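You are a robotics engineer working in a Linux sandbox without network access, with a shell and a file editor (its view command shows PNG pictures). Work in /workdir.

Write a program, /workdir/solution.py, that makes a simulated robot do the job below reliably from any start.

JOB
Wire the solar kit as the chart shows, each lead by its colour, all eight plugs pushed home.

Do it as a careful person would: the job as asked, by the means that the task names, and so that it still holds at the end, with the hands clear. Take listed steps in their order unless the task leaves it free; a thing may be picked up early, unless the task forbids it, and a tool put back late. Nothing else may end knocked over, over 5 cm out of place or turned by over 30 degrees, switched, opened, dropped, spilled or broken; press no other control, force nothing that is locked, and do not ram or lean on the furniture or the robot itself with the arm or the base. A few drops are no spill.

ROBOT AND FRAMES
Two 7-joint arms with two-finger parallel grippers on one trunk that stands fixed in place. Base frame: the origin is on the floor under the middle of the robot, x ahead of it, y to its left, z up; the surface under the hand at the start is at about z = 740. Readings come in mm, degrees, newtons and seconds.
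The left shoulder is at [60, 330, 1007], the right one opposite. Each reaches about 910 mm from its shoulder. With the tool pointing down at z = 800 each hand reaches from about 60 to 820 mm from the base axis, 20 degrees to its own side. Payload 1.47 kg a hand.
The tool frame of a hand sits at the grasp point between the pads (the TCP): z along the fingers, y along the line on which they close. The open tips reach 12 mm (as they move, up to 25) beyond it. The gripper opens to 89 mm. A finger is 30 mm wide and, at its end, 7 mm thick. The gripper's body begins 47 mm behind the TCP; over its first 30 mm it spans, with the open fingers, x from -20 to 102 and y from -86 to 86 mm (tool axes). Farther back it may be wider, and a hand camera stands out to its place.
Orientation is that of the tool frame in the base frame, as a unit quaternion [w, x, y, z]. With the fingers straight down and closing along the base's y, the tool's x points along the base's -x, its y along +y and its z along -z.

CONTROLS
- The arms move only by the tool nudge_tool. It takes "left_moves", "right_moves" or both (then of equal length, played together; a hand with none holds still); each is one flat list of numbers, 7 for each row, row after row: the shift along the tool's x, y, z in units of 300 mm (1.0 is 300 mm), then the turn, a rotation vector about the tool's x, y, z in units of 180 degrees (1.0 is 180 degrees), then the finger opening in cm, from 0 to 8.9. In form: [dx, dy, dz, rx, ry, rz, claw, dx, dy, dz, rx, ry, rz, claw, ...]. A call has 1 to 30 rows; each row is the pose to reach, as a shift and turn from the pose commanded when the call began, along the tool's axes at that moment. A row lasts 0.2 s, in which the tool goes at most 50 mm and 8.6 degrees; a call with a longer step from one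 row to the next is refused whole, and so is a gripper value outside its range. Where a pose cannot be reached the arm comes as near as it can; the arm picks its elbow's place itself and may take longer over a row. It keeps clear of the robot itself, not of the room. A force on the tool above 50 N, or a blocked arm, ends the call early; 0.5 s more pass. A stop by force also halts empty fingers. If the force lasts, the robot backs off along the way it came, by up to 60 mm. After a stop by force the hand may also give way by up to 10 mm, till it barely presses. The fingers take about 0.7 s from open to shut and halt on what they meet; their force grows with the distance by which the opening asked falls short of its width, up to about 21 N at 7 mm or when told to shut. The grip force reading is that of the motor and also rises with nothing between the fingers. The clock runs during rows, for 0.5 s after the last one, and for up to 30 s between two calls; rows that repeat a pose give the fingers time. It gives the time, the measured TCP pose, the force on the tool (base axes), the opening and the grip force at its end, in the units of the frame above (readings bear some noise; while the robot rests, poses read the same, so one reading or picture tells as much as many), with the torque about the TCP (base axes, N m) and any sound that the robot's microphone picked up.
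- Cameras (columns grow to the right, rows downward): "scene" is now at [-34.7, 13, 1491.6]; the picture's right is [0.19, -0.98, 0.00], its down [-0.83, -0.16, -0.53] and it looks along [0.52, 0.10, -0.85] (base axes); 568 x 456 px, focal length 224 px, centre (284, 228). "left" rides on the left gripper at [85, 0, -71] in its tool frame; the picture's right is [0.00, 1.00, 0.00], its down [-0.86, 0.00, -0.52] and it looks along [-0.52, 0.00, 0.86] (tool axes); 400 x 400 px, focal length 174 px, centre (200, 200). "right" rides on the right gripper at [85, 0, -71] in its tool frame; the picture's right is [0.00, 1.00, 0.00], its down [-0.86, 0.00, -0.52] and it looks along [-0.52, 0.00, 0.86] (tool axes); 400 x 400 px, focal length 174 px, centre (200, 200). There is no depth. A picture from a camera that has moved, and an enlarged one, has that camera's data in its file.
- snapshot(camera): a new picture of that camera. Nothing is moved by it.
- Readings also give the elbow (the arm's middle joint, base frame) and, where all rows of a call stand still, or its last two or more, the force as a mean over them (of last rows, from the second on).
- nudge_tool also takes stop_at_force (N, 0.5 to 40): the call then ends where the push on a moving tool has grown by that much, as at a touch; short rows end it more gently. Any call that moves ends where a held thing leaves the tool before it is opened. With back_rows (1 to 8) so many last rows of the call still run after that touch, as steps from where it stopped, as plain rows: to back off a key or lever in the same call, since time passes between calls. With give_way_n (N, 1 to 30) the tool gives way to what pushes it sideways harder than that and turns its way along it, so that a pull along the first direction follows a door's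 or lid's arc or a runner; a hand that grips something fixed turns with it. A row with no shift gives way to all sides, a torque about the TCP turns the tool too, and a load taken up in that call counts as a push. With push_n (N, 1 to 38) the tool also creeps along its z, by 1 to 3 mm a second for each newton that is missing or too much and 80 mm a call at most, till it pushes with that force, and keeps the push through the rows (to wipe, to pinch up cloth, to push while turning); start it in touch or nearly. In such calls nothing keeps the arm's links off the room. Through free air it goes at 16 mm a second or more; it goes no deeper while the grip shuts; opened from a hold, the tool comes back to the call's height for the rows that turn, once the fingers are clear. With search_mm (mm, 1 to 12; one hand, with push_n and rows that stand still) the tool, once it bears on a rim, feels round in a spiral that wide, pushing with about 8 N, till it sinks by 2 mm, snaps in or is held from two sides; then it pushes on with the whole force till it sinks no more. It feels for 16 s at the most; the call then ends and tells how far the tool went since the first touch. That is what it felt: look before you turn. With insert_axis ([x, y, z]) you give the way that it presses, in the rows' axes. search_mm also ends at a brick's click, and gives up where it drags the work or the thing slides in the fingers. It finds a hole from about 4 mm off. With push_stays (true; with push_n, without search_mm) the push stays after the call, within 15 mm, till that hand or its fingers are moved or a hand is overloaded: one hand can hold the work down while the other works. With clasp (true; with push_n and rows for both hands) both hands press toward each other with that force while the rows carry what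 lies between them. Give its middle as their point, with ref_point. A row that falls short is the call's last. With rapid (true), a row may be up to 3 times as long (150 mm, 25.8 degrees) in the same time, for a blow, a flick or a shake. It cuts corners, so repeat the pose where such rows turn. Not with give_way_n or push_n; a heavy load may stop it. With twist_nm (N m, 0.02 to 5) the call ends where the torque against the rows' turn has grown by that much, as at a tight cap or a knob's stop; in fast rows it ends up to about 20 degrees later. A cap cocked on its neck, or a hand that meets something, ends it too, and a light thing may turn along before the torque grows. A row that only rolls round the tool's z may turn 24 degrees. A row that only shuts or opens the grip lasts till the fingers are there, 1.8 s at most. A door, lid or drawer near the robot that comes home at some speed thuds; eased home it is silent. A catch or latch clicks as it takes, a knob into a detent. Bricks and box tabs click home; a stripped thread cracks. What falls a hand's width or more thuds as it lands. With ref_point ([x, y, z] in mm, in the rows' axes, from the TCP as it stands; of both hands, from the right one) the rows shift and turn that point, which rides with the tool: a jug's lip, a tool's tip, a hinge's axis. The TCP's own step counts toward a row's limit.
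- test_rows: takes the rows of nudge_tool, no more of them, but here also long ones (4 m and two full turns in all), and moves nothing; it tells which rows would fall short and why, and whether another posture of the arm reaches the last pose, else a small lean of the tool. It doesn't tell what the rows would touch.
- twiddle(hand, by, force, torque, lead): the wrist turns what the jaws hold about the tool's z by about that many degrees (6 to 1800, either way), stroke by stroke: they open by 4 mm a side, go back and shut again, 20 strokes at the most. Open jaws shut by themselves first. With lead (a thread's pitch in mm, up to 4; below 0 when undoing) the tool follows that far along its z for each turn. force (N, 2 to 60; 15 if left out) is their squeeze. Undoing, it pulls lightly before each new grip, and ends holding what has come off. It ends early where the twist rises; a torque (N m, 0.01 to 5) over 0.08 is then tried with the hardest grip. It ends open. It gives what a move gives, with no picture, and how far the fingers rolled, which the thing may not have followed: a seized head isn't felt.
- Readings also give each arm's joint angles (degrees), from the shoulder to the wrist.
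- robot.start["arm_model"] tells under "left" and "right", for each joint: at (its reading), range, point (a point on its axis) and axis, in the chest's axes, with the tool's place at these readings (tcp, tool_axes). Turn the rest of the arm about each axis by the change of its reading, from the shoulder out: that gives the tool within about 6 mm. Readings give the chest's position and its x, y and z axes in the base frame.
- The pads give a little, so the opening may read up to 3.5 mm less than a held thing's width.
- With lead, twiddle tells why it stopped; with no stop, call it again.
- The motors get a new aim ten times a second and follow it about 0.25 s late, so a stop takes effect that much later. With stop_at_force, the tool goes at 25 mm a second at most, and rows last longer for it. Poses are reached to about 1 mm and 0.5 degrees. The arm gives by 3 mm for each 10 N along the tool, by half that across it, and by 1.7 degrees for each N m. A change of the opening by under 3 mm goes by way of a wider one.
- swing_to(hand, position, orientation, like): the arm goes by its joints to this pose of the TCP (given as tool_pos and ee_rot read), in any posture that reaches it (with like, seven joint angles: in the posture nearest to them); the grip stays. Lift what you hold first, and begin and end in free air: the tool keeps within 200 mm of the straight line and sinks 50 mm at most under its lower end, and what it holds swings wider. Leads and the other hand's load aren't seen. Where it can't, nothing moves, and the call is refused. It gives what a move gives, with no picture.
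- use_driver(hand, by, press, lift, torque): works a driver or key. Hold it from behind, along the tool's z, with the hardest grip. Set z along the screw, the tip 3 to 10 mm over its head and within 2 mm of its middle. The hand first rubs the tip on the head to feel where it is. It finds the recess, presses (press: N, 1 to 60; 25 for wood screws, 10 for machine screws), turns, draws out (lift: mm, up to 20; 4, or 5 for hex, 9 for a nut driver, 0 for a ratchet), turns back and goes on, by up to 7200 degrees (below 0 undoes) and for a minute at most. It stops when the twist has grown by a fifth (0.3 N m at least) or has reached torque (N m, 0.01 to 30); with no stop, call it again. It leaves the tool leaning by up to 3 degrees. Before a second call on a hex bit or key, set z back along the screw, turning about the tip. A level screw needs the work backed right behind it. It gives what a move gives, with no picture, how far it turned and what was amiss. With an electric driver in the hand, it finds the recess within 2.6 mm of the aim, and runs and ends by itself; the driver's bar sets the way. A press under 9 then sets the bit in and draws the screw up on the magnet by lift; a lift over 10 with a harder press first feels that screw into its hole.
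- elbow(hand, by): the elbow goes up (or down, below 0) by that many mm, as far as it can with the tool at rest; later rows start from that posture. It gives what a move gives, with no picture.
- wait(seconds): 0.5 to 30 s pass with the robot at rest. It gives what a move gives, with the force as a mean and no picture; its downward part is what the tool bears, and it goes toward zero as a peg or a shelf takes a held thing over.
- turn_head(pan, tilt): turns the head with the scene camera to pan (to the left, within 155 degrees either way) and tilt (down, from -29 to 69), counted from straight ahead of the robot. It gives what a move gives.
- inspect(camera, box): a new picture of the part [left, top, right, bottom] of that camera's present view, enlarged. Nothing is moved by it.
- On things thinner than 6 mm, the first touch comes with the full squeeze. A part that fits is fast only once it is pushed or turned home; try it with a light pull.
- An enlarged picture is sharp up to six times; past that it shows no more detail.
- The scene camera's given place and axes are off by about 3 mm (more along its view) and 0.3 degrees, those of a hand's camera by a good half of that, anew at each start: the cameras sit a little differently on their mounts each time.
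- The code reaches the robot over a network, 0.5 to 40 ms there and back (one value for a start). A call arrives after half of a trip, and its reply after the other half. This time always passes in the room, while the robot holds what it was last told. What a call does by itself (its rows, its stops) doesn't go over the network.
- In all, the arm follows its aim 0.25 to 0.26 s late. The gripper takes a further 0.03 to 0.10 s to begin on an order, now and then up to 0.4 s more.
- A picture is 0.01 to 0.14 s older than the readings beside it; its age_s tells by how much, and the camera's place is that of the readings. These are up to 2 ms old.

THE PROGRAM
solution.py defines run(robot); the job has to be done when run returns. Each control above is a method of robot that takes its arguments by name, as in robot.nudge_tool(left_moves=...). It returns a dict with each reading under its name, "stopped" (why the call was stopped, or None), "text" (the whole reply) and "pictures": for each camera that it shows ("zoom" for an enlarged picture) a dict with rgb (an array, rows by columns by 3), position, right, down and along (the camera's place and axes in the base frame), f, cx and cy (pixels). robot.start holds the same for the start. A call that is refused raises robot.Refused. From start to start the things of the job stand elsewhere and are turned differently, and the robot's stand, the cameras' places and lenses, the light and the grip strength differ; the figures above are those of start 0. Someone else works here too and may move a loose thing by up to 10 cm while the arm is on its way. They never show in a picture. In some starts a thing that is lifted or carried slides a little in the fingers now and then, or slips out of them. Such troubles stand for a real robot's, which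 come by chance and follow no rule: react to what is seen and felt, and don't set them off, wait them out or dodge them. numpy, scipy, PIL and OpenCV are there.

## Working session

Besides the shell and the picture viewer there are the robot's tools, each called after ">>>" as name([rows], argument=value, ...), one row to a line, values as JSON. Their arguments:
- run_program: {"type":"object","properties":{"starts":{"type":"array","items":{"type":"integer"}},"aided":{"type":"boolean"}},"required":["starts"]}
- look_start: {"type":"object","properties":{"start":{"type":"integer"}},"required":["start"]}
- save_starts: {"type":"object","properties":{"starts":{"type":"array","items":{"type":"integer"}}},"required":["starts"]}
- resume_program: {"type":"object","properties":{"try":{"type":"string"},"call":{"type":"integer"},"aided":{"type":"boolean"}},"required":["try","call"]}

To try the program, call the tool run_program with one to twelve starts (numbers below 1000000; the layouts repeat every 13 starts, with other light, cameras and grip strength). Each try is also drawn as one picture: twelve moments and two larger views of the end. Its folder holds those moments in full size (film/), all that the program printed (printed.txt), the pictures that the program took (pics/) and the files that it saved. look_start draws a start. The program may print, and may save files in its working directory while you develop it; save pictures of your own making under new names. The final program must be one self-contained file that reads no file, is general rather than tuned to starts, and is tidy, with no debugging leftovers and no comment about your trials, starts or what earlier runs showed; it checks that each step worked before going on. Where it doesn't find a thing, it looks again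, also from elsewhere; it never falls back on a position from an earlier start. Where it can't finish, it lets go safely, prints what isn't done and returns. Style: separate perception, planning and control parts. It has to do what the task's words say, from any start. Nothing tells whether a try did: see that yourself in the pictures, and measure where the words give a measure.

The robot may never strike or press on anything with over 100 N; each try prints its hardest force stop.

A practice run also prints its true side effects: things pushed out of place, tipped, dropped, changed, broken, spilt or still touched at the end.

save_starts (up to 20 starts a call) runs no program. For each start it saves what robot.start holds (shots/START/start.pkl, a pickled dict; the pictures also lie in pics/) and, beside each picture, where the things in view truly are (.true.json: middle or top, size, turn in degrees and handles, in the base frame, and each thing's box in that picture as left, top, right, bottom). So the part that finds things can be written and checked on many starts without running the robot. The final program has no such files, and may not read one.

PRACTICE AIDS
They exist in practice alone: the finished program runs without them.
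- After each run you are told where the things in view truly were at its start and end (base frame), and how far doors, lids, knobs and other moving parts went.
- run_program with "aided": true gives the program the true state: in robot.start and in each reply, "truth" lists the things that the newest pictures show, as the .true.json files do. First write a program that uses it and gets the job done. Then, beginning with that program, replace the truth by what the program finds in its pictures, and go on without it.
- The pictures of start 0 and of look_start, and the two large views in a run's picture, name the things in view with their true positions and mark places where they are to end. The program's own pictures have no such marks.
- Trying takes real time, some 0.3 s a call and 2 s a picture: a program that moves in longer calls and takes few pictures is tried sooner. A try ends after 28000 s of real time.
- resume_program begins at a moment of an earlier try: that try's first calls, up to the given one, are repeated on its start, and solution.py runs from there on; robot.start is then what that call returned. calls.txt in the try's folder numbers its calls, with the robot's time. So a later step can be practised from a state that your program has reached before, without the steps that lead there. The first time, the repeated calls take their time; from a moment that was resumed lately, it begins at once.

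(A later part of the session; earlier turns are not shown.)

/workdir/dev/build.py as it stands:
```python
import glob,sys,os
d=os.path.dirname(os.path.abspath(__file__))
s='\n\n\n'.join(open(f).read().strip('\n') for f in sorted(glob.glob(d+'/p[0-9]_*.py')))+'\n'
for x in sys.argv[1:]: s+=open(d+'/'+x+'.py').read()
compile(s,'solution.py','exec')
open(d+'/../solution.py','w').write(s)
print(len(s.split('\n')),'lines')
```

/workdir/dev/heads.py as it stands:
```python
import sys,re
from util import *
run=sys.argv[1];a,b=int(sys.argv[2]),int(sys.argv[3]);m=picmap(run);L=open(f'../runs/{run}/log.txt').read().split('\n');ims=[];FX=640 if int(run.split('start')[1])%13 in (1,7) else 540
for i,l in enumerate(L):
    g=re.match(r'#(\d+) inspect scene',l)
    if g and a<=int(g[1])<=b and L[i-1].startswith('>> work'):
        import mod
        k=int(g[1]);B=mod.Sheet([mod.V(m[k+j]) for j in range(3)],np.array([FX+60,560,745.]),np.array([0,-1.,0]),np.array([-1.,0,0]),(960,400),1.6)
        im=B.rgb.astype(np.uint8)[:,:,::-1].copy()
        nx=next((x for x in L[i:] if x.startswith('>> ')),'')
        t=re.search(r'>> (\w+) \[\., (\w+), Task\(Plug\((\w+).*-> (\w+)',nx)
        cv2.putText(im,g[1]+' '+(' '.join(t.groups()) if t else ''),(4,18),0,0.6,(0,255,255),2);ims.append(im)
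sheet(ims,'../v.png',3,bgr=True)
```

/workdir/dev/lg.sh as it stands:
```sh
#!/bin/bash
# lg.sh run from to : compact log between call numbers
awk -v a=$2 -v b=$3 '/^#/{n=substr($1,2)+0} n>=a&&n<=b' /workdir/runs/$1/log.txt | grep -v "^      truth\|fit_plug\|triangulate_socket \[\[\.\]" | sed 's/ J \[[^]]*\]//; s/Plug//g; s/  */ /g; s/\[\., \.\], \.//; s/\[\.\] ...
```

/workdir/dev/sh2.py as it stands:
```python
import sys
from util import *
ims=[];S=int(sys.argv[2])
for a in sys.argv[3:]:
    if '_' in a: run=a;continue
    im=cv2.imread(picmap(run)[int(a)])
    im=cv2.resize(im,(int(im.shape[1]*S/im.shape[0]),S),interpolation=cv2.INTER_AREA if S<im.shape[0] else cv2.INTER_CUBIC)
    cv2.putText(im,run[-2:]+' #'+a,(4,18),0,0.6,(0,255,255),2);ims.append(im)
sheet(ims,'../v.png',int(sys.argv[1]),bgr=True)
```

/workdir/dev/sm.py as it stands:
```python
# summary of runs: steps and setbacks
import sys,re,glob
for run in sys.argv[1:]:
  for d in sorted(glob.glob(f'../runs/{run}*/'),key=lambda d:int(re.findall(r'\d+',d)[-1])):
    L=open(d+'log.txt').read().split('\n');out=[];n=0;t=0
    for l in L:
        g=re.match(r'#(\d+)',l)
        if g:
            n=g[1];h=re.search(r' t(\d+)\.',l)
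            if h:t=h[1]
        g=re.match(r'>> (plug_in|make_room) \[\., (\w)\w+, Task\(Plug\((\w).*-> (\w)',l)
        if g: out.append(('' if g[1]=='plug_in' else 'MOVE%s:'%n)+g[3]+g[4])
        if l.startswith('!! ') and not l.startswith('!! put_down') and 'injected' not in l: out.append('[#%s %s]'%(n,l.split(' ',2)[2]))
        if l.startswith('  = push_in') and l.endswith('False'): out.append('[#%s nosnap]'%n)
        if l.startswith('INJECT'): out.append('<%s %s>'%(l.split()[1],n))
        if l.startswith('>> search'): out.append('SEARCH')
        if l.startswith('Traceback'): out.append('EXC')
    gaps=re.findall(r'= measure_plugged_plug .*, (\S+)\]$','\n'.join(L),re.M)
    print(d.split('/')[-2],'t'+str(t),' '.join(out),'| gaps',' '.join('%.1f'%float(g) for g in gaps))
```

>>> run_program(starts=[0,1,2,3,4,5,7,8,9,10], aided=true)

```text
start 0: the program ran to its end; ended at 670 s after 637 calls; force stops 0; side effects: none; picture: runs/011_start0/film.png
truly, at the start (base frame, mm): red lead middle [266.0, 344.0, 742.0]; red plug middle [397.0, 364.0, 746.0], turned -103.0 degrees; red plug middle [374.0, 267.0, 746.0], turned -103.0 degrees; white lead middle [345.0, 42.0, 742.0]; white plug middle [427.0, 60.0, 746.0], turned -66.0 degrees; white plug middle [468.0, -31.0, 746.0], turned -66.0 degrees; blue lead middle [247.0, 101.0, 742.0]; blue plug middle [379.0, 110.0, 746.0], turned -109.0 degrees; blue plug middle [347.0, 15.0, 746.0], turned -109.0 degrees; orange lead middle [304.0, -126.0, 742.0]; orange plug middle [433.0, -156.0, 746.0], turned -125.0 degrees; orange plug middle [375.0, -238.0, 746.0], turned -125.0 degrees
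truly, at the end (base frame, mm): red lead middle [407.0, 242.0, 761.0]; red plug middle [523.0, 330.0, 783.0], turned -89.0 degrees; red plug middle [524.0, 160.0, 782.0], turned -90.0 degrees; white lead middle [433.0, -5.0, 759.0]; white plug middle [524.0, 110.0, 782.0], turned -90.0 degrees; white plug middle [524.0, -160.0, 781.0], turned -90.0 degrees; blue lead middle [424.0, -85.0, 764.0]; blue plug middle [524.0, 60.0, 782.0], turned -89.0 degrees; blue plug middle [524.0, -229.0, 782.0], turned -91.0 degrees; orange lead middle [404.0, -42.0, 759.0]; orange plug middle [524.0, 10.0, 782.0], turned -91.0 degrees; orange plug middle [524.0, -89.0, 783.0], turned -91.0 degrees; lantern cell middle [333.0, -530.0, 769.0], turned -90.0 degrees; lantern cell middle [333.0, -575.0, 769.0], turned -90.0 degrees; lamp tower middle [463.0, -540.0, 760.0], turned -90.0 degrees; lantern cell middle [333.0, -620.0, 769.0], turned -90.0 degrees
Setback: the orange plug missed socket 3.
Setback: the orange plug has slid in the fingers.
Setback: injected drop.
Setback: the orange plug missed socket 3.
Setback: injected drop.
Setback: the blue plug missed socket 2.
Setback: injected drop.
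All eight plugs are home.
clock 670.3

start 1: the program ran to its end; ended at 676 s after 633 calls; force stops 0; side effects: none; picture: runs/011_start1/film.png
truly, at the start (base frame, mm): red lead middle [418.0, 349.0, 743.0]; red plug middle [519.0, 437.0, 746.0], turned -69.0 degrees; red plug middle [547.0, 347.0, 746.0], turned -70.0 degrees; white lead middle [466.0, 269.0, 743.0]; white plug middle [598.0, 280.0, 746.0], turned -108.0 degrees; white plug middle [568.0, 184.0, 746.0], turned -108.0 degrees; blue lead middle [452.0, -17.0, 742.0]; blue plug middle [576.0, 27.0, 746.0], turned -92.0 degrees; blue plug middle [572.0, -72.0, 746.0], turned -92.0 degrees; orange lead middle [378.0, -79.0, 743.0]; orange plug middle [498.0, -23.0, 746.0], turned -87.0 degrees; orange plug middle [503.0, -122.0, 746.0], turned -87.0 degrees
truly, at the end (base frame, mm): red lead middle [509.0, 285.0, 757.0]; red plug middle [624.0, 380.0, 782.0], turned -90.0 degrees; red plug middle [623.0, 209.0, 781.0], turned -85.0 degrees; white lead middle [519.0, 25.0, 763.0]; white plug middle [623.0, 159.0, 782.0], turned -86.0 degrees; white plug middle [624.0, -110.0, 782.0], turned -90.0 degrees; blue lead middle [524.0, -35.0, 763.0]; blue plug middle [623.0, 109.0, 782.0], turned -88.0 degrees; blue plug middle [624.0, -180.0, 782.0], turned -91.0 degrees; orange lead middle [505.0, 12.0, 757.0]; orange plug middle [624.0, 60.0, 782.0], turned -90.0 degrees; orange plug middle [624.0, -40.0, 782.0], turned -90.0 degrees; lantern cell middle [433.0, -480.0, 769.0], turned -90.0 degrees; lantern cell middle [433.0, -525.0, 769.0], turned -90.0 degrees; lantern cell middle [433.0, -570.0, 769.0], turned -90.0 degrees; lamp tower middle [563.0, -490.0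, 760.0], turned -90.0 degrees
Setback: there is no room for the hand at the blue plug.
Setback: the white plug missed socket 1.
Setback: the white plug has slid in the fingers.
Setback: injected drop.
Setback: the right hand stopped: out of reach.
Setback: there is no room for the hand at the blue plug.
Setback: injected drop.
Setback: injected drop.
Setback: there is no room for the hand at the blue plug.
Setback: there is no room for the hand at the blue plug.
Setback: there is no room for the hand at the red plug.
Setback: there is no room for the hand at the red plug.
All eight plugs are home.
clock 676.1

start 2: the program ran to its end; ended at 593 s after 560 calls; force stops 0; side effects: none; picture: runs/011_start2/film.png
truly, at the start (base frame, mm): red lead middle [374.0, 370.0, 742.0]; red plug middle [501.0, 409.0, 746.0], turned -95.0 degrees; red plug middle [492.0, 309.0, 746.0], turned -95.0 degrees; white lead middle [280.0, 58.0, 742.0]; white plug middle [411.0, 80.0, 746.0], turned -103.0 degrees; white plug middle [388.0, -17.0, 746.0], turned -103.0 degrees; blue lead middle [279.0, 108.0, 743.0]; blue plug middle [409.0, 131.0, 746.0], turned -102.0 degrees; blue plug middle [388.0, 33.0, 746.0], turned -103.0 degrees; orange lead middle [263.0, -103.0, 742.0]; orange plug middle [395.0, -118.0, 746.0], turned -119.0 degrees; orange plug middle [346.0, -206.0, 746.0], turned -119.0 degrees
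truly, at the end (base frame, mm): red lead middle [407.0, 242.0, 760.0]; red plug middle [524.0, 330.0, 782.0], turned -90.0 degrees; red plug middle [524.0, 160.0, 782.0], turned -90.0 degrees; white lead middle [423.0, -30.0, 763.0]; white plug middle [524.0, 110.0, 782.0], turned -90.0 degrees; white plug middle [524.0, -160.0, 782.0], turned -90.0 degrees; blue lead middle [429.0, -71.0, 766.0]; blue plug middle [524.0, 60.0, 781.0], turned -91.0 degrees; blue plug middle [524.0, -230.0, 782.0], turned -91.0 degrees; orange lead middle [404.0, -46.0, 758.0]; orange plug middle [523.0, 11.0, 781.0], turned -92.0 degrees; orange plug middle [524.0, -90.0, 782.0], turned -90.0 degrees; lantern cell middle [333.0, -530.0, 769.0], turned -90.0 degrees; lantern cell middle [333.0, -575.0, 769.0], turned -90.0 degrees; lamp tower middle [463.0, -540.0, 760.0], turned -90.0 degrees; lantern cell middle [333.0, -620.0, 769.0], turned -90.0 degrees
Setback: injected drop.
Setback: the blue plug doesn't lie as it seemed to.
Setback: the blue plug doesn't lie as it seemed to.
Setback: the white plug has slid in the fingers.
Setback: the white plug has slid in the fingers.
Setback: the white plug has slid in the fingers.
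Setback: the white plug has slid in the fingers.
Setback: injected drop.
All eight plugs are home.
clock 592.6

start 3: the program ran to its end; ended at 854 s after 776 calls; force stops 0; side effects: none; picture: runs/011_start3/film.png
truly, at the start (base frame, mm): red lead middle [283.0, 289.0, 742.0]; red plug middle [387.0, 371.0, 746.0], turned -74.0 degrees; red plug middle [415.0, 275.0, 746.0], turned -74.0 degrees; white lead middle [283.0, 37.0, 743.0]; white plug middle [413.0, 69.0, 746.0], turned -91.0 degrees; white plug middle [395.0, -31.0, 746.0], turned -97.0 degrees; blue lead middle [283.0, 50.0, 744.0]; blue plug middle [404.0, 117.0, 746.0], turned -83.0 degrees; blue plug middle [402.0, 22.0, 746.0], turned -82.0 degrees; orange lead middle [279.0, -291.0, 742.0]; orange plug middle [349.0, -178.0, 746.0], turned -54.0 degrees; orange plug middle [408.0, -260.0, 746.0], turned -54.0 degrees
truly, at the end (base frame, mm): red lead middle [407.0, 241.0, 760.0]; red plug middle [523.0, 330.0, 783.0], turned -88.0 degrees; red plug middle [524.0, 160.0, 781.0], turned -91.0 degrees; white lead middle [431.0, -41.0, 760.0]; white plug middle [522.0, 110.0, 782.0], turned -89.0 degrees; white plug middle [524.0, -160.0, 782.0], turned -90.0 degrees; blue lead middle [470.0, -40.0, 773.0]; blue plug middle [516.0, 92.0, 755.0], turned -88.0 degrees; blue plug middle [523.0, -228.0, 782.0], turned -97.0 degrees; orange lead middle [424.0, 4.0, 761.0]; orange plug middle [474.0, -29.0, 751.0], turned 171.0 degrees; orange plug middle [524.0, -90.0, 782.0], turned -90.0 degrees; lantern cell middle [333.0, -530.0, 769.0], turned -90.0 degrees; lantern cell middle [333.0, -575.0, 769.0], turned -90.0 degrees; lamp tower middle [463.0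, -540.0, 760.0], turned -90.0 degrees; lantern cell middle [333.0, -620.0, 769.0], turned -90.0 degrees
Setback: injected drop.
Setback: the red plug has slid in the fingers.
Setback: the orange plug missed socket A.
Setback: the orange plug has slid in the fingers.
Setback: injected drop.
Setback: injected drop.
Setback: the right hand can't get at the orange plug.
Setback: the left hand can't get at the blue plug.
Setback: the left hand can't get at the orange plug.
Setback: the right hand can't get at the blue plug.
Setback: the right hand can't get at the orange plug.
Setback: the left hand can't get at the blue plug.
Setback: the left hand can't get at the orange plug.
Setback: the right hand can't get at the blue plug.
Setback: the right hand can't get at the orange plug.
Setback: the left hand can't get at the blue plug.
Setback: the left hand can't get at the orange plug.
Setback: the right hand can't get at the blue plug.
Setback: the right hand can't get at the orange plug.
Setback: the left hand can't get at the blue plug.
Setback: the left hand can't get at the orange plug.
Setback: the right hand can't get at the blue plug.
Setback: the right hand can't get at the orange plug.
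Setback: the left hand can't get at the orange plug.
Setback: the left hand can't get at the blue plug.
Setback: the right hand can't get at the blue plug.
Setback: the right hand can't get at the orange plug.
Setback: the left hand can't get at the blue plug.
Setback: the left hand can't get at the orange plug.
Setback: the right hand can't get at the blue plug.
Setback: the right hand can't get at the orange plug.
Setback: the left hand can't get at the blue plug.
Not done: no red plug is known to be home in socket PANEL.
Not done: no red plug is known to be home in socket SOLAR.
Not done: no white plug is known to be home in socket 1.
Not done: no blue plug is known to be home in socket 2.
Not done: no orange plug is known to be home in socket 3.
Not done: no orange plug is known to be home in socket A.
Not done: no white plug is known to be home in socket B.
Not done: no blue plug is known to be home in socket C.
clock 854.0

start 4: the program ran to its end; ended at 612 s after 607 calls; force stops 0; side effects: none; picture: runs/011_start4/film.png
truly, at the start (base frame, mm): red lead middle [316.0, 223.0, 742.0]; red plug middle [453.0, 228.0, 746.0], turned -110.0 degrees; red plug middle [404.0, 122.0, 746.0], turned -111.0 degrees; white lead middle [363.0, 114.0, 743.0]; white plug middle [488.0, 160.0, 746.0], turned -93.0 degrees; white plug middle [484.0, 60.0, 746.0], turned -91.0 degrees; blue lead middle [275.0, 4.0, 743.0]; blue plug middle [339.0, 119.0, 746.0], turned -46.0 degrees; blue plug middle [401.0, 43.0, 746.0], turned -52.0 degrees; orange lead middle [331.0, -176.0, 742.0]; orange plug middle [450.0, -119.0, 746.0], turned -87.0 degrees; orange plug middle [456.0, -219.0, 746.0], turned -87.0 degrees
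truly, at the end (base frame, mm): red lead middle [407.0, 247.0, 759.0]; red plug middle [524.0, 330.0, 782.0], turned -90.0 degrees; red plug middle [523.0, 160.0, 781.0], turned -89.0 degrees; white lead middle [423.0, -43.0, 755.0]; white plug middle [489.0, 142.0, 746.0], turned -18.0 degrees; white plug middle [524.0, -160.0, 781.0], turned -90.0 degrees; blue lead middle [425.0, -80.0, 763.0]; blue plug middle [524.0, 60.0, 782.0], turned -90.0 degrees; blue plug middle [524.0, -230.0, 782.0], turned -90.0 degrees; orange lead middle [405.0, -44.0, 757.0]; orange plug middle [524.0, 10.0, 782.0], turned -90.0 degrees; orange plug middle [524.0, -90.0, 782.0], turned -90.0 degrees; lantern cell middle [333.0, -530.0, 769.0], turned -90.0 degrees; lantern cell middle [333.0, -575.0, 769.0], turned -90.0 degrees; lamp tower middle [463.0, -540.0, 760.0], turned -90.0 degrees; lantern cell middle [333.0, -620.0, 769.0], turned -90.0 degrees
and can't get at the white plug.
Setback: the left hand can't get at the white plug.
Setback: the right hand can't get at the white plug.
Setback: the left hand can't get at the white plug.
Setback: the right hand can't get at the white plug.
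Setback: the left hand can't get at the white plug.
Setback: the right hand can't get at the white plug.
Setback: the left hand can't get at the white plug.
Setback: the right hand can't get at the white plug.
Setback: the left hand can't get at the white plug.
Setback: the right hand can't get at the white plug.
Setback: the left hand can't get at the white plug.
Setback: the right hand can't get at the white plug.
Setback: the left hand can't get at the white plug.
Setback: the right hand can't get at the white plug.
Setback: the left hand can't get at the white plug.
Setback: the right hand can't get at the white plug.
Setback: the left hand can't get at the white plug.
Setback: the right hand can't get at the white plug.
Setback: the left hand can't get at the white plug.
Setback: the right hand can't get at the white plug.
Setback: the left hand can't get at the white plug.
Setback: the right hand can't get at the white plug.
Setback: the left hand can't get at the white plug.
Setback: the right hand can't get at the white plug.
Setback: the left hand can't get at the white plug.
Setback: the right hand can't get at the white plug.
Setback: the left hand can't get at the white plug.
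Setback: the right hand can't get at the white plug.
Setback: the left hand can't get at the white plug.
Setback: the right hand can't get at the white plug.
Setback: the left hand can't get at the white plug.
Setback: the right hand can't get at the white plug.
Setback: the left hand can't get at the white plug.
Setback: the right hand can't get at the white plug.
Setback: the left hand can't get at the white plug.
Setback: the right hand can't get at the white plug.
Setback: the left hand can't get at the white plug.
Setback: the right hand can't get at the white plug.
Not done: no red plug is known to be home in socket PANEL.
Not done: no red plug is known to be home in socket SOLAR.
Not done: no white plug is known to be home in socket 1.
Not done: no blue plug is known to be home in socket 2.
Not done: no orange plug is known to be home in socket 3.
Not done: no orange plug is known to be home in socket A.
Not done: no white plug is known to be home in socket B.
Not done: no blue plug is known to be home in socket C.
clock 611.7

start 5: the program ran to its end; ended at 614 s after 575 calls; force stops 0; side effects: none; picture: runs/011_start5/film.png
truly, at the start (base frame, mm): red lead middle [365.0, 356.0, 742.0]; red plug middle [481.0, 419.0, 746.0], turned -84.0 degrees; red plug middle [492.0, 320.0, 746.0], turned -84.0 degrees; white lead middle [358.0, 186.0, 742.0]; white plug middle [490.0, 187.0, 746.0], turned -112.0 degrees; white plug middle [453.0, 94.0, 746.0], turned -112.0 degrees; blue lead middle [330.0, -36.0, 742.0]; blue plug middle [448.0, 24.0, 746.0], turned -85.0 degrees; blue plug middle [457.0, -76.0, 746.0], turned -85.0 degrees; orange lead middle [287.0, -175.0, 742.0]; orange plug middle [418.0, -154.0, 746.0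], turned -103.0 degrees; orange plug middle [395.0, -252.0, 746.0], turned -103.0 degrees
truly, at the end (base frame, mm): red lead middle [407.0, 245.0, 760.0]; red plug middle [523.0, 330.0, 782.0], turned -89.0 degrees; red plug middle [524.0, 160.0, 782.0], turned -89.0 degrees; white lead middle [420.0, -25.0, 761.0]; white plug middle [524.0, 110.0, 782.0], turned -88.0 degrees; white plug middle [524.0, -160.0, 782.0], turned -90.0 degrees; blue lead middle [426.0, -85.0, 759.0]; blue plug middle [524.0, 60.0, 782.0], turned -90.0 degrees; blue plug middle [524.0, -230.0, 782.0], turned -90.0 degrees; orange lead middle [404.0, -49.0, 759.0]; orange plug middle [524.0, 11.0, 781.0], turned -91.0 degrees; orange plug middle [524.0, -90.0, 782.0], turned -90.0 degrees; lantern cell middle [333.0, -530.0, 769.0], turned -90.0 degrees; lantern cell middle [333.0, -575.0, 769.0], turned -90.0 degrees; lamp tower middle [463.0, -540.0, 760.0], turned -90.0 degrees; lantern cell middle [333.0, -620.0, 769.0], turned -90.0 degrees
Setback: injected drop.
Setback: injected drop.
Setback: injected drop.
Setback: injected drop.
Setback: injected drop.
Setback: the white plug doesn't lie as it seemed to.
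Setback: something is under the fingers.
All eight plugs are home.
clock 613.6

start 7: the program ran to its end; ended at 699 s after 641 calls; force stops 0; side effects: none; picture: runs/011_start7/film.png
truly, at the start (base frame, mm): red lead middle [456.0, 180.0, 742.0]; red plug middle [572.0, 245.0, 746.0], turned -83.0 degrees; red plug middle [584.0, 145.0, 746.0], turned -83.0 degrees; white lead middle [450.0, 58.0, 742.0]; white plug middle [581.0, 77.0, 746.0], turned -104.0 degrees; white plug middle [557.0, -20.0, 746.0], turned -104.0 degrees; blue lead middle [451.0, -10.0, 743.0]; blue plug middle [577.0, 30.0, 746.0], turned -94.0 degrees; blue plug middle [570.0, -69.0, 746.0], turned -94.0 degrees; orange lead middle [372.0, -130.0, 742.0]; orange plug middle [504.0, -119.0, 746.0], turned -108.0 degrees; orange plug middle [474.0, -215.0, 746.0], turned -108.0 degrees
truly, at the end (base frame, mm): red lead middle [507.0, 248.0, 760.0]; red plug middle [624.0, 330.0, 782.0], turned -90.0 degrees; red plug middle [624.0, 160.0, 782.0], turned -90.0 degrees; white lead middle [529.0, -33.0, 759.0]; white plug middle [624.0, 110.0, 782.0], turned -90.0 degrees; white plug middle [623.0, -160.0, 783.0], turned -91.0 degrees; blue lead middle [527.0, -90.0, 758.0]; blue plug middle [623.0, 60.0, 781.0], turned -88.0 degrees; blue plug middle [624.0, -230.0, 782.0], turned -90.0 degrees; orange lead middle [543.0, -105.0, 767.0]; orange plug middle [623.0, 10.0, 781.0], turned -88.0 degrees; orange plug middle [624.0, -90.0, 782.0], turned -90.0 degrees; lantern cell middle [433.0, -530.0, 769.0], turned -90.0 degrees; lantern cell middle [433.0, -575.0, 769.0], turned -90.0 degrees; lantern cell middle [433.0, -620.0, 769.0], turned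 -90.0 degrees; lamp tower middle [563.0, -540.0, 760.0], turned -90.0 degrees
Setback: the blue plug has slid in the fingers.
Setback: the blue plug has slid in the fingers.
Setback: the orange plug missed socket 3.
Setback: the blue plug missed socket C.
Setback: the left hand stopped: out of reach.
Setback: the white plug has slid in the fingers.
Setback: the left hand can't get at the orange plug.
Setback: the left hand can't get at the orange plug.
Setback: the left hand can't get at the orange plug.
All eight plugs are home.
clock 699.4

start 8: the program ran to its end; ended at 535 s after 499 calls; force stops 0; side effects: none; picture: runs/011_start8/film.png
truly, at the start (base frame, mm): red lead middle [261.0, 261.0, 743.0]; red plug middle [388.0, 315.0, 746.0], turned -88.0 degrees; red plug middle [378.0, 217.0, 746.0], turned -89.0 degrees; white lead middle [348.0, 70.0, 742.0]; white plug middle [429.0, 175.0, 746.0], turned -60.0 degrees; white plug middle [479.0, 88.0, 746.0], turned -60.0 degrees; blue lead middle [274.0, 145.0, 744.0]; blue plug middle [405.0, 124.0, 746.0], turned -120.0 degrees; blue plug middle [353.0, 39.0, 746.0], turned -122.0 degrees; orange lead middle [263.0, -132.0, 742.0]; orange plug middle [378.0, -66.0, 746.0], turned -82.0 degrees; orange plug middle [391.0, -165.0, 746.0], turned -82.0 degrees
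truly, at the end (base frame, mm): red lead middle [440.0, 188.0, 766.0]; red plug middle [523.0, 330.0, 782.0], turned -89.0 degrees; red plug middle [523.0, 160.0, 782.0], turned -88.0 degrees; white lead middle [422.0, -22.0, 757.0]; white plug middle [523.0, 110.0, 781.0], turned -90.0 degrees; white plug middle [523.0, -160.0, 783.0], turned -91.0 degrees; blue lead middle [449.0, -52.0, 770.0]; blue plug middle [524.0, 60.0, 782.0], turned -91.0 degrees; blue plug middle [524.0, -229.0, 782.0], turned -91.0 degrees; orange lead middle [405.0, -39.0, 756.0]; orange plug middle [523.0, 11.0, 782.0], turned -93.0 degrees; orange plug middle [524.0, -89.0, 782.0], turned -92.0 degrees; lantern cell middle [333.0, -530.0, 769.0], turned -90.0 degrees; lantern cell middle [333.0, -575.0, 769.0], turned -90.0 degrees; lamp tower middle [463.0, -540.0, 760.0], turned -90.0 degrees; lantern cell middle [333.0, -620.0, 769.0], turned -90.0 degrees
Setback: injected drop.
Setback: injected drop.
Setback: injected drop.
All eight plugs are home.
clock 535.0

start 9: the program ran to its end; ended at 484 s after 476 calls; force stops 0; side effects: none; picture: runs/011_start9/film.png
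truly, at the start (base frame, mm): red lead middle [314.0, 326.0, 742.0]; red plug middle [426.0, 397.0, 746.0], turned -80.0 degrees; red plug middle [444.0, 298.0, 746.0], turned -80.0 degrees; white lead middle [337.0, 201.0, 742.0]; white plug middle [464.0, 239.0, 746.0], turned -95.0 degrees; white plug middle [454.0, 140.0, 746.0], turned -95.0 degrees; blue lead middle [367.0, 30.0, 742.0]; blue plug middle [492.0, 75.0, 746.0], turned -92.0 degrees; blue plug middle [488.0, -25.0, 746.0], turned -92.0 degrees; orange lead middle [281.0, -275.0, 742.0]; orange plug middle [367.0, -174.0, 746.0], turned -63.0 degrees; orange plug middle [413.0, -264.0, 746.0], turned -63.0 degrees
truly, at the end (base frame, mm): red lead middle [407.0, 243.0, 760.0]; red plug middle [524.0, 330.0, 782.0], turned -90.0 degrees; red plug middle [524.0, 161.0, 782.0], turned -91.0 degrees; white lead middle [458.0, -37.0, 768.0]; white plug middle [523.0, 110.0, 782.0], turned -88.0 degrees; white plug middle [523.0, -159.0, 783.0], turned -91.0 degrees; blue lead middle [428.0, -77.0, 763.0]; blue plug middle [524.0, 60.0, 782.0], turned -90.0 degrees; blue plug middle [523.0, -229.0, 782.0], turned -93.0 degrees; orange lead middle [422.0, -71.0, 762.0]; orange plug middle [524.0, 11.0, 782.0], turned -92.0 degrees; orange plug middle [524.0, -89.0, 782.0], turned -92.0 degrees; lantern cell middle [333.0, -530.0, 769.0], turned -90.0 degrees; lantern cell middle [333.0, -575.0, 769.0], turned -90.0 degrees; lamp tower middle [463.0, -540.0, 760.0], turned -90.0 degrees; lantern cell middle [333.0, -620.0, 769.0], turned -90.0 degrees
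Setback: injected drop.
All eight plugs are home.
clock 484.4

start 10: the program ran to its end; ended at 801 s after 736 calls; force stops 0; side effects: none; picture: runs/011_start10/film.png
truly, at the start (base frame, mm): red lead middle [277.0, 341.0, 742.0]; red plug middle [407.0, 319.0, 746.0], turned -122.0 degrees; red plug middle [355.0, 234.0, 746.0], turned -122.0 degrees; white lead middle [361.0, 52.0, 742.0]; white plug middle [490.0, 75.0, 746.0], turned -100.0 degrees; white plug middle [471.0, -23.0, 746.0], turned -98.0 degrees; blue lead middle [294.0, 53.0, 743.0]; blue plug middle [380.0, 139.0, 746.0], turned -67.0 degrees; blue plug middle [432.0, 62.0, 746.0], turned -75.0 degrees; orange lead middle [326.0, -198.0, 742.0]; orange plug middle [452.0, -158.0, 746.0], turned -95.0 degrees; orange plug middle [444.0, -258.0, 746.0], turned -95.0 degrees
truly, at the end (base frame, mm): red lead middle [407.0, 247.0, 761.0]; red plug middle [523.0, 330.0, 783.0], turned -90.0 degrees; red plug middle [524.0, 160.0, 782.0], turned -90.0 degrees; white lead middle [420.0, -29.0, 759.0]; white plug middle [523.0, 109.0, 782.0], turned -88.0 degrees; white plug middle [524.0, -159.0, 782.0], turned -91.0 degrees; blue lead middle [424.0, -84.0, 764.0]; blue plug middle [524.0, 60.0, 782.0], turned -90.0 degrees; blue plug middle [524.0, -229.0, 782.0], turned -91.0 degrees; orange lead middle [405.0, -49.0, 758.0]; orange plug middle [524.0, 10.0, 782.0], turned -90.0 degrees; orange plug middle [524.0, -90.0, 782.0], turned -90.0 degrees; lantern cell middle [333.0, -530.0, 769.0], turned -90.0 degrees; lantern cell middle [333.0, -575.0, 769.0], turned -90.0 degrees; lamp tower middle [463.0, -540.0, 760.0], turned -90.0 degrees; lantern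 cell middle [333.0, -620.0, 769.0], turned -90.0 degrees
Setback: injected drop.
Setback: injected drop.
Setback: injected drop.
Setback: the left hand can't get at the white plug.
Setback: the right hand can't get at the white plug.
Setback: something is under the fingers.
Setback: something is under the fingers.
Setback: something is under the fingers.
Setback: something is under the fingers.
Setback: something is under the fingers.
Setback: something is under the fingers.
Setback: something is under the fingers.
Setback: something is under the fingers.
Setback: the fingers closed to 6.7 mm.
All eight plugs are home.
clock 800.7
```

```bash
cd /workdir/dev; python sm.py 011 | sed "s/in the fingers//g; s/ plug//g; s/the //g" | cut -c1-900
```

```text
011_start0 t669 w1 o3 <slide 59> [#81 nosnap] [#87 orange missed socket 3] wB <slide 104> o3 <slide 140> [#144 orange has slid ] o3 <drop 157> o3 <weak 174> [#191 nosnap] [#197 orange missed socket 3] o3 <slide 216> oA <drop 253> oA <slide 271> [#290 nosnap] b2 <weak 329> [#348 nosnap] [#354 blue missed socket 2] b2 <weak 371> [#389 nosnap] bC <drop 432> bC <slide 450> rS rP [#565 nosnap] [#584 nosnap] [#606 nosnap] [#630 nosnap] | gaps 1.0 -0.2 4.6 -0.4 -0.0 -0.2 -0.4 -0.5 -0.3 -0.4 -0.3 -0.3 -0.1 0.3 0.1 0.0
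011_start1 t675 b2 <weak 22> o3 <weak 59> oA <weak 99> bC [#136 there is no room for hand at blue] w1 <slide 154> [#162 nosnap] [#168 white missed socket 1] w1 <slide 186> [#190 white has slid ] rP <drop 207> rP wB [#254 right hand stopped: out of reach] bC [#264 there is no room for hand at blue] w1 <drop 277> MOVE286:bC bC <drop 308> bC [#321 there is no room for hand at blue] bC [#330 there is no room for hand at blue] MOVE335:bC bC MOVE386:wB wB rS [#444 there is no room for hand at red] rS [#453 there is no room for hand at red] MOVE458:w1 rS MOVE504:w1 w1 [#567 nosnap] [#583 nosnap] [#600 nosnap] [#620 nosnap] | gaps 0.2 0.6 0.8 -0.3 0.2 -0.2 0.0 -0.3 -0.4 -0.3 0.2 -0.3
011_start2 t591 b2 <weak 23> o3 wB <drop 96> wB oA <weak 149> bC [#182 blue doesn't lie as it seemed to] rS <weak 198> bC [#227 blue doesn't lie as it seemed to] w1 [#248 white has slid ] w1 <slide 263> [#267 white has slid ] w1 <slide 282> [#286 white has slid ] w1 <slide 300> [#304 white has slid ] w1 <drop 319> w1 <weak 336> MOVE362:bC bC <weak 386> MOVE416:rP rP [#485 nosnap] [#506 nosnap] [#526 nosnap] [#548 nosnap] | gaps 0.1 0.0 -0.2 -0.4 -0.4 0.7 -0.0 -0.4 0.0 -0.4 0.1 -0.5
011_start3 t853 wB <weak 24> b2 bC w1 <drop 142> rS <slide 164> rP <slide 200> [#204 red has slid ] rP <slide 217> oA <slide 257> [#275 nosnap] [#281 orange missed socket A] oA <slide 298> [#302 orange has slid ] oA <weak 317> MOVE344:w1 MOVE360:w1 MOVE375:w1 MOVE390:w1 MOVE407:w1 MOVE424:w1 MOVE441:o3 o3 <drop 469> MOVE479:o3 o3 <drop 503> MOVE512:o3 MOVE527:w1 MOVE543:w1 w1 <slide 568> MOVE597:o3 [#599 right hand can't get at orange] MOVE604:b2 [#606 left hand can't get at blue] MOVE611:o3 [#613 left hand can't get at orange] MOVE618:b2 [#620 right hand can't get at blue] MOVE625:o3 [#627 right hand can't get at orange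] MOVE632:b2 [#634 left hand can't get at blue] MOVE639:o3 [#641 left hand can't get at orange] MOVE646:b2 [#648 right hand can't get at blue] MOVE653:o3 [#655 right hand can't get at orange] MOVE660:b2 [#662 left hand can't get at blue] MOVE667:o3 [#669 left hand can't g
011_start4 t610 o3 oA bC <slide 100> wB <slide 139> rP rS <weak 213> [#230 nosnap] MOVE260:b2 [#270 left hand stopped: out of reach] b2 MOVE316:w1 [#318 left hand can't get at white] MOVE323:w1 [#325 right hand can't get at white] MOVE330:w1 [#332 left hand can't get at white] MOVE337:w1 [#339 right hand can't get at white] MOVE344:w1 [#346 left hand can't get at white] MOVE351:w1 [#353 right hand can't get at white] MOVE358:w1 [#360 left hand can't get at white] MOVE365:w1 [#367 right hand can't get at white] MOVE372:w1 [#374 left hand can't get at white] MOVE379:w1 [#381 right hand can't get at white] MOVE386:w1 [#388 left hand can't get at white] MOVE393:w1 [#395 right hand can't get at white] MOVE400:w1 [#402 left hand can't get at white] MOVE407:w1 [#409 right hand can't get at white] MOVE414:w1 [#416 left hand can't get at white] MOVE421:w1 [#423 right hand can't get at white] MOVE
011_start5 t612 b2 <drop 23> b2 o3 <drop 80> o3 <drop 96> bC wB oA rS <drop 235> rP rS <drop 290> o3 MOVE336:w1 w1 [#358 white doesn't lie as it seemed to] MOVE364:rS [#369 something is under fingers] w1 <slide 384> MOVE412:rS rS <weak 438> [#481 nosnap] [#500 nosnap] [#519 nosnap] [#543 nosnap] [#568 nosnap] | gaps 0.1 0.2 -0.1 -0.0 -0.2 -0.3 -0.3 0.2 0.1 -0.2 0.1 -0.2 -0.3
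011_start7 t698 rP rS w1 b2 <slide 138> [#142 blue has slid ] b2 <slide 157> [#161 blue has slid ] b2 o3 o3 <weak 245> [#260 nosnap] [#266 orange missed socket 3] bC <weak 286> [#306 nosnap] [#312 blue missed socket C] bC oA [#362 left hand stopped: out of reach] wB <slide 380> [#384 white has slid ] wB <weak 397> [#414 nosnap] MOVE443:oA MOVE462:oA [#465 left hand can't get at orange] MOVE470:oA [#474 left hand can't get at orange] MOVE479:oA MOVE494:oA [#498 left hand can't get at orange] MOVE503:oA MOVE517:oA oA [#584 nosnap] [#603 nosnap] [#634 nosnap] | gaps 4.2 0.2 -0.1 -0.0 -0.2 -0.2 -0.3 0.0 0.2 -0.3 0.1 -0.2 -0.3
011_start8 t534 o3 oA <drop 60> oA <weak 78> wB <drop 116> w1 <drop 138> w1 rP rS <slide 232> MOVE259:b2 b2 <weak 287> MOVE312:wB wB <slide 338> MOVE367:bC bC [#432 nosnap] [#450 nosnap] [#472 nosnap] [#489 nosnap] | gaps 0.0 0.2 0.2 0.2 0.1 -0.3 -0.2 0.1 -0.2 -0.1 0.4 -0.1
011_start9 t483 bC oA w1 wB <slide 135> rS rP <weak 214> o3 b2 <drop 291> MOVE301:b2 b2 <weak 325> [#367 nosnap] [#385 nosnap] [#412 nosnap] [#431 nosnap] [#451 nosnap] [#470 nosnap] | gaps 0.0 0.1 -0.1 -0.1 0.2 -0.5 -0.2 -0.2 -0.2 0.1 0.9 0.0 0.1 0.2
011_start10 t799 w1 <drop 24> o3 <drop 46> oA bC <slide 105> [#122 nosnap] w1 <drop 159> wB <weak 180> rP <weak 220> rS <weak 259> b2 <slide 302> MOVE329:w1 [#331 left hand can't get at white] MOVE336:w1 [#338 right hand can't get at white] MOVE343:o3 MOVE360:o3 [#365 something is under fingers] MOVE371:b2 [#376 something is under fingers] MOVE382:o3 [#387 something is under fingers] MOVE393:w1 w1 MOVE445:b2 [#450 something is under fingers] MOVE455:b2 MOVE472:o3 [#477 something is under fingers] MOVE482:b2 [#487 something is under fingers] MOVE493:o3 [#498 something is under fingers] MOVE504:b2 [#509 something is under fingers] MOVE515:o3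 [#522 fingers closed to 6.7 mm] MOVE529:b2 o3 <weak 552> MOVE581:b2 b2 [#646 nosnap] [#665 nosnap] [#689 nosnap] [#709 nosnap] [#729 nosnap] | gaps 3.6 -0.2 1.3 0.1 -0.1 -0.1 0.1 -0.4 -0.4 -0.3 -0.3 0.7 0.1 2.3 -0.2
```

```bash
cd /workdir/dev; python sh2.py 5 380 011_start3 599 606 346 377 409 011_start4 318 011_start10 331 362 447 011_start7 464 2>&1 | tail -1; grep -h "inspect \(left\|right\)" ../runs/011_start3/log.txt | awk '{print $1}' | tr '\n' ' ' | cut -c300-; echo;  grep -h "inspect \(left\|right\)" ../runs/011_start10/log.txt | awk '{print $1}' | tr '\n' ' ' | cut -c150-400
```

```text
2 #564 #570 #599 #606 #613 #620 #627 #634 #641 #648 #655 #662 #669 #676 #683 #690 #697 #704 #711 #718 #725 #732 #739 #746 #753 #760 #767 #774 

 #250 #252 #254 #262 #291 #293 #295 #297 #304 #331 #338 #345 #362 #373 #384 #395 #411 #413 #419 #447 #457 #474 #484 #495 #506 #517 #531 #545 #547 #555 #583 #597 #599 #605 #633 #650 #652 #669 #671 #673 #677 #679 #693 #695 #713 #715 #733 
```

View /workdir/v.png

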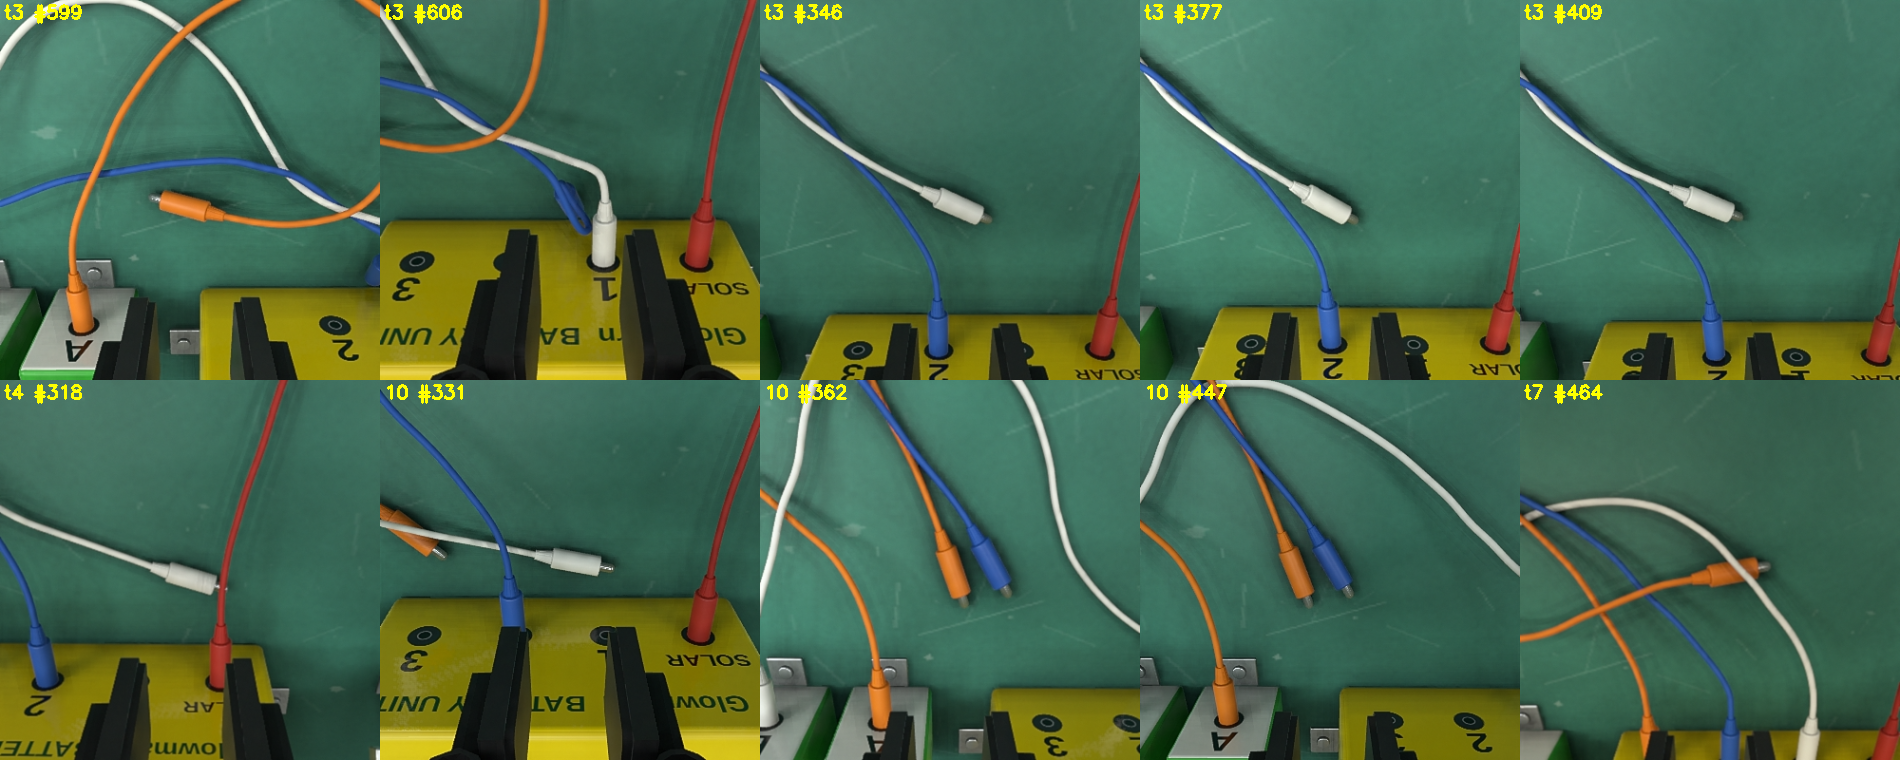

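```bash
cd /workdir/dev; ./lg.sh 011_start3 344 388 150 | grep -v "test\|filled\|order\|work\|scene\|free_spot"; ./lg.sh 011_start10 360 366 150| grep nudge; ./lg.sh 011_start1 131 136 190; python heads.py 011_start4 0 320
```

```text
>> make_room [., left, Task((white [448.8 69.5 746. ] yaw 67.5 pitch 0.0) -> 1)]
#345 nudge l t359.7 n13 [460.6 67.5 901.4] F [ 0.4 -0.2 -0.4] w 21.6 0.1 
#346 inspect left
#348 nudge l t362.2 n9 [427.6 10.7 783.1] F [ 0.3 -0.7 0.8] w 21.6 0.0 
#349 nudge l t363.3 n1 [423.6 10.2 769.6] F [-0.8 -0.4 -0.7] w 21.6 0.1 
#350 nudge l t364.2 n2 [425.6 11.9 765.3] F [-0.9 1.7 2.5] w 21.6 0.1 
#351 nudge l t365.1 n2 [425.6 10.9 765.2] F [-0.5 0.2 1.1] w 21.6 0.0 
#352 nudge l t366.2 n2 [425.6 10.9 765.2] F [-0.3 -1.3 1. ] w 3.1 28.0 
#353 nudge l t367.9 n4 [421. 2.3 771.1] F [1.8 0.8 1.9] w 3.5 27.9 stopped in row 2 (left hand): the force on the tool changed by as much as was asked
#354 nudge l t369.0 n2 [420.3 2.2 770. ] F [-0.7 -0.4 0. ] w 21.6 0.0 
#355 nudge l t372.7 n14 [ 332.5 432.3 1017.3] F [0.6 0. 0.5] w 21.6 0.1 
#356 swing l t373.6 n0 [ 329.6 429.8 1020.4] F [-0.4 0.7 0.4] w 21.6 0.1 
 = no room (orange [ 341. -160.6 746. ] yaw -7.5 pitch 0.0) 0.195 0.097 0.000
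>> make_room [., left, Task((white [454.8 61.5 746. ] yaw 60.0 pitch 0.0) -> 1)]
#361 nudge l t377.4 n13 [463.1 63.3 900.9] F [-0.5 0.2 -0.1] w 21.6 0.0 
#362 inspect left
#364 nudge l t379.9 n9 [427.7 3. 784.5] F [0.4 0. 0.8] w 21.6 0.0 
#365 nudge l t381.0 n1 [425.3 4.4 766.9] F [-0.1 0.5 0.3] w 21.6 0.1 
#366 nudge l t382.0 n2 [425.4 4.2 765.6] F [ 0.6 -0.4 -0.2] w 21.6 0.1 
#367 nudge l t383.1 n2 [425.4 4.3 765.6] F [-0.2 0.2 -0.3] w 3.2 27.7 
#368 nudge l t384.6 n4 [423.1 -2.8 770.3] F [1.7 2.2 0.5] w 3.7 28.2 stopped in row 2 (left hand): the force on the tool changed by as much as was ask
#369 nudge l t385.7 n2 [422.3 -3.1 770. ] F [ 0.6 0.4 -0.7] w 21.4 0.1 
#370 nudge l t389.4 n14 [ 333.8 430.7 1019.8] F [-1. 1.3 0. ] w 21.4 0.0 
#371 swing l t390.3 n0 [ 330. 429.7 1019.9] F [-0.1 0.2 0.1] w 21.4 0.0 
 = no room (orange [ 341. -160.6 746. ] yaw -7.5 pitch 0.0) 0.201 0.065 0.000
>> make_room [., right, Task((white [454.8 59.5 746. ] yaw 60.0 pitch 0.0) -> 1)]
#376 nudge r t394.4 n15 [460.9 61.2 896.5] F [-0.2 0.1 -0.2] w 22.1 0.1 
#377 inspect right
#379 nudge r t396.9 n9 [422.8 1.2 782. ] F [0.3 0. 0.2] w 22.1 0.0 
#380 nudge r t398.0 n1 [424. -3. 767.9] F [-0.1 0.2 0.7] w 22.1 0.0 
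#381 nudge r t398.9 n2 [423.8 -2.6 765.4] F [ 0.8 -0.6 1. ] w 22.1 0.0 
#382 nudge r t400.2 n2 [423.8 -2.6 765.3] F [ 0.5 -0.2 0.9] w 2.9 28.2 
#383 nudge r t401.7 n4 [417.9 -5.4 770. ] F [1.5 0.6 0.1] w 2.9 28.7 stopped in row 2 (right hand): the force on the tool changed by as much as was as
#384 nudge r t402.8 n2 [417.1 -5.7 768.9] F [ 0.2 -0.6 0.7] w 22.0 0.1 
#385 nudge r t406.2 n13 [ 327.2 -398.3 1021.7] F [0.3 0. 0.3] w 22.0 0.0 
#386 swing r t410.6 n0 [ 329.8 -400.1 1019.9] F [-0.6 0.4 0.3] w 22.0 0.0 
#361 nudge r t384.4 n13 [475.4 -50.3 897.1] F [-0.3 0.1 0.1] w 21.6 0.0 
#364 nudge r t386.1 n5 [456.9 -46.7 785.3] F [ 0.3 0.8 -0.6] w 21.6 0.1 
#365 nudge r t387.4 n1 [456.7 -47. 775.8] F [-0.4 0.3 1.3] w 21.6 0.1 stopped in row 1 (right hand): the force on the tool changed by as much as was a
#366 nudge r t391.1 n12 [ 328.6 -402.3 1023.1] F [-0.3 0. -0.1] w 21.6 0.2 
#131 nudge r t137.8 n6 [ 583.2 -228.7 864.5] F [-0.6 0.1 0.7] w 22.6 0.1 
#132 inspect right
 = triangulate_socket [[., .], [ 638.5 -179.7 777.8], [ 1. 0. -0.]] -> [ 638.7 -180.6 782.1]
#133 nudge r t139.8 n7 [ 552.4 -125.6 835.2] F [-0.8 0.3 0.3] w 22.6 0.1 
#134 inspect right
 = measure_lying_plug [(blue [574.2 -72.8 746. ] yaw -7.5 pitch 0.0), [.]] -> (blue [573.2 -73.1 746. ] yaw -10.6 pitch -0.0)
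#135 nudge r t141.7 n6 [563. -70.4 790.5] F [ 0.1 0.4 -0.3] w 22.6 0.1 
#136 inspect right
 = measure_lying_plug [(blue [574.2 -72.8 746. ] yaw -7.5 pitch 0.0), [., .]] -> (blue [572.6 -73.3 746.5] yaw -10.6 pitch -0.5)
!! plug_in there is no room for the hand at the blue plug
```

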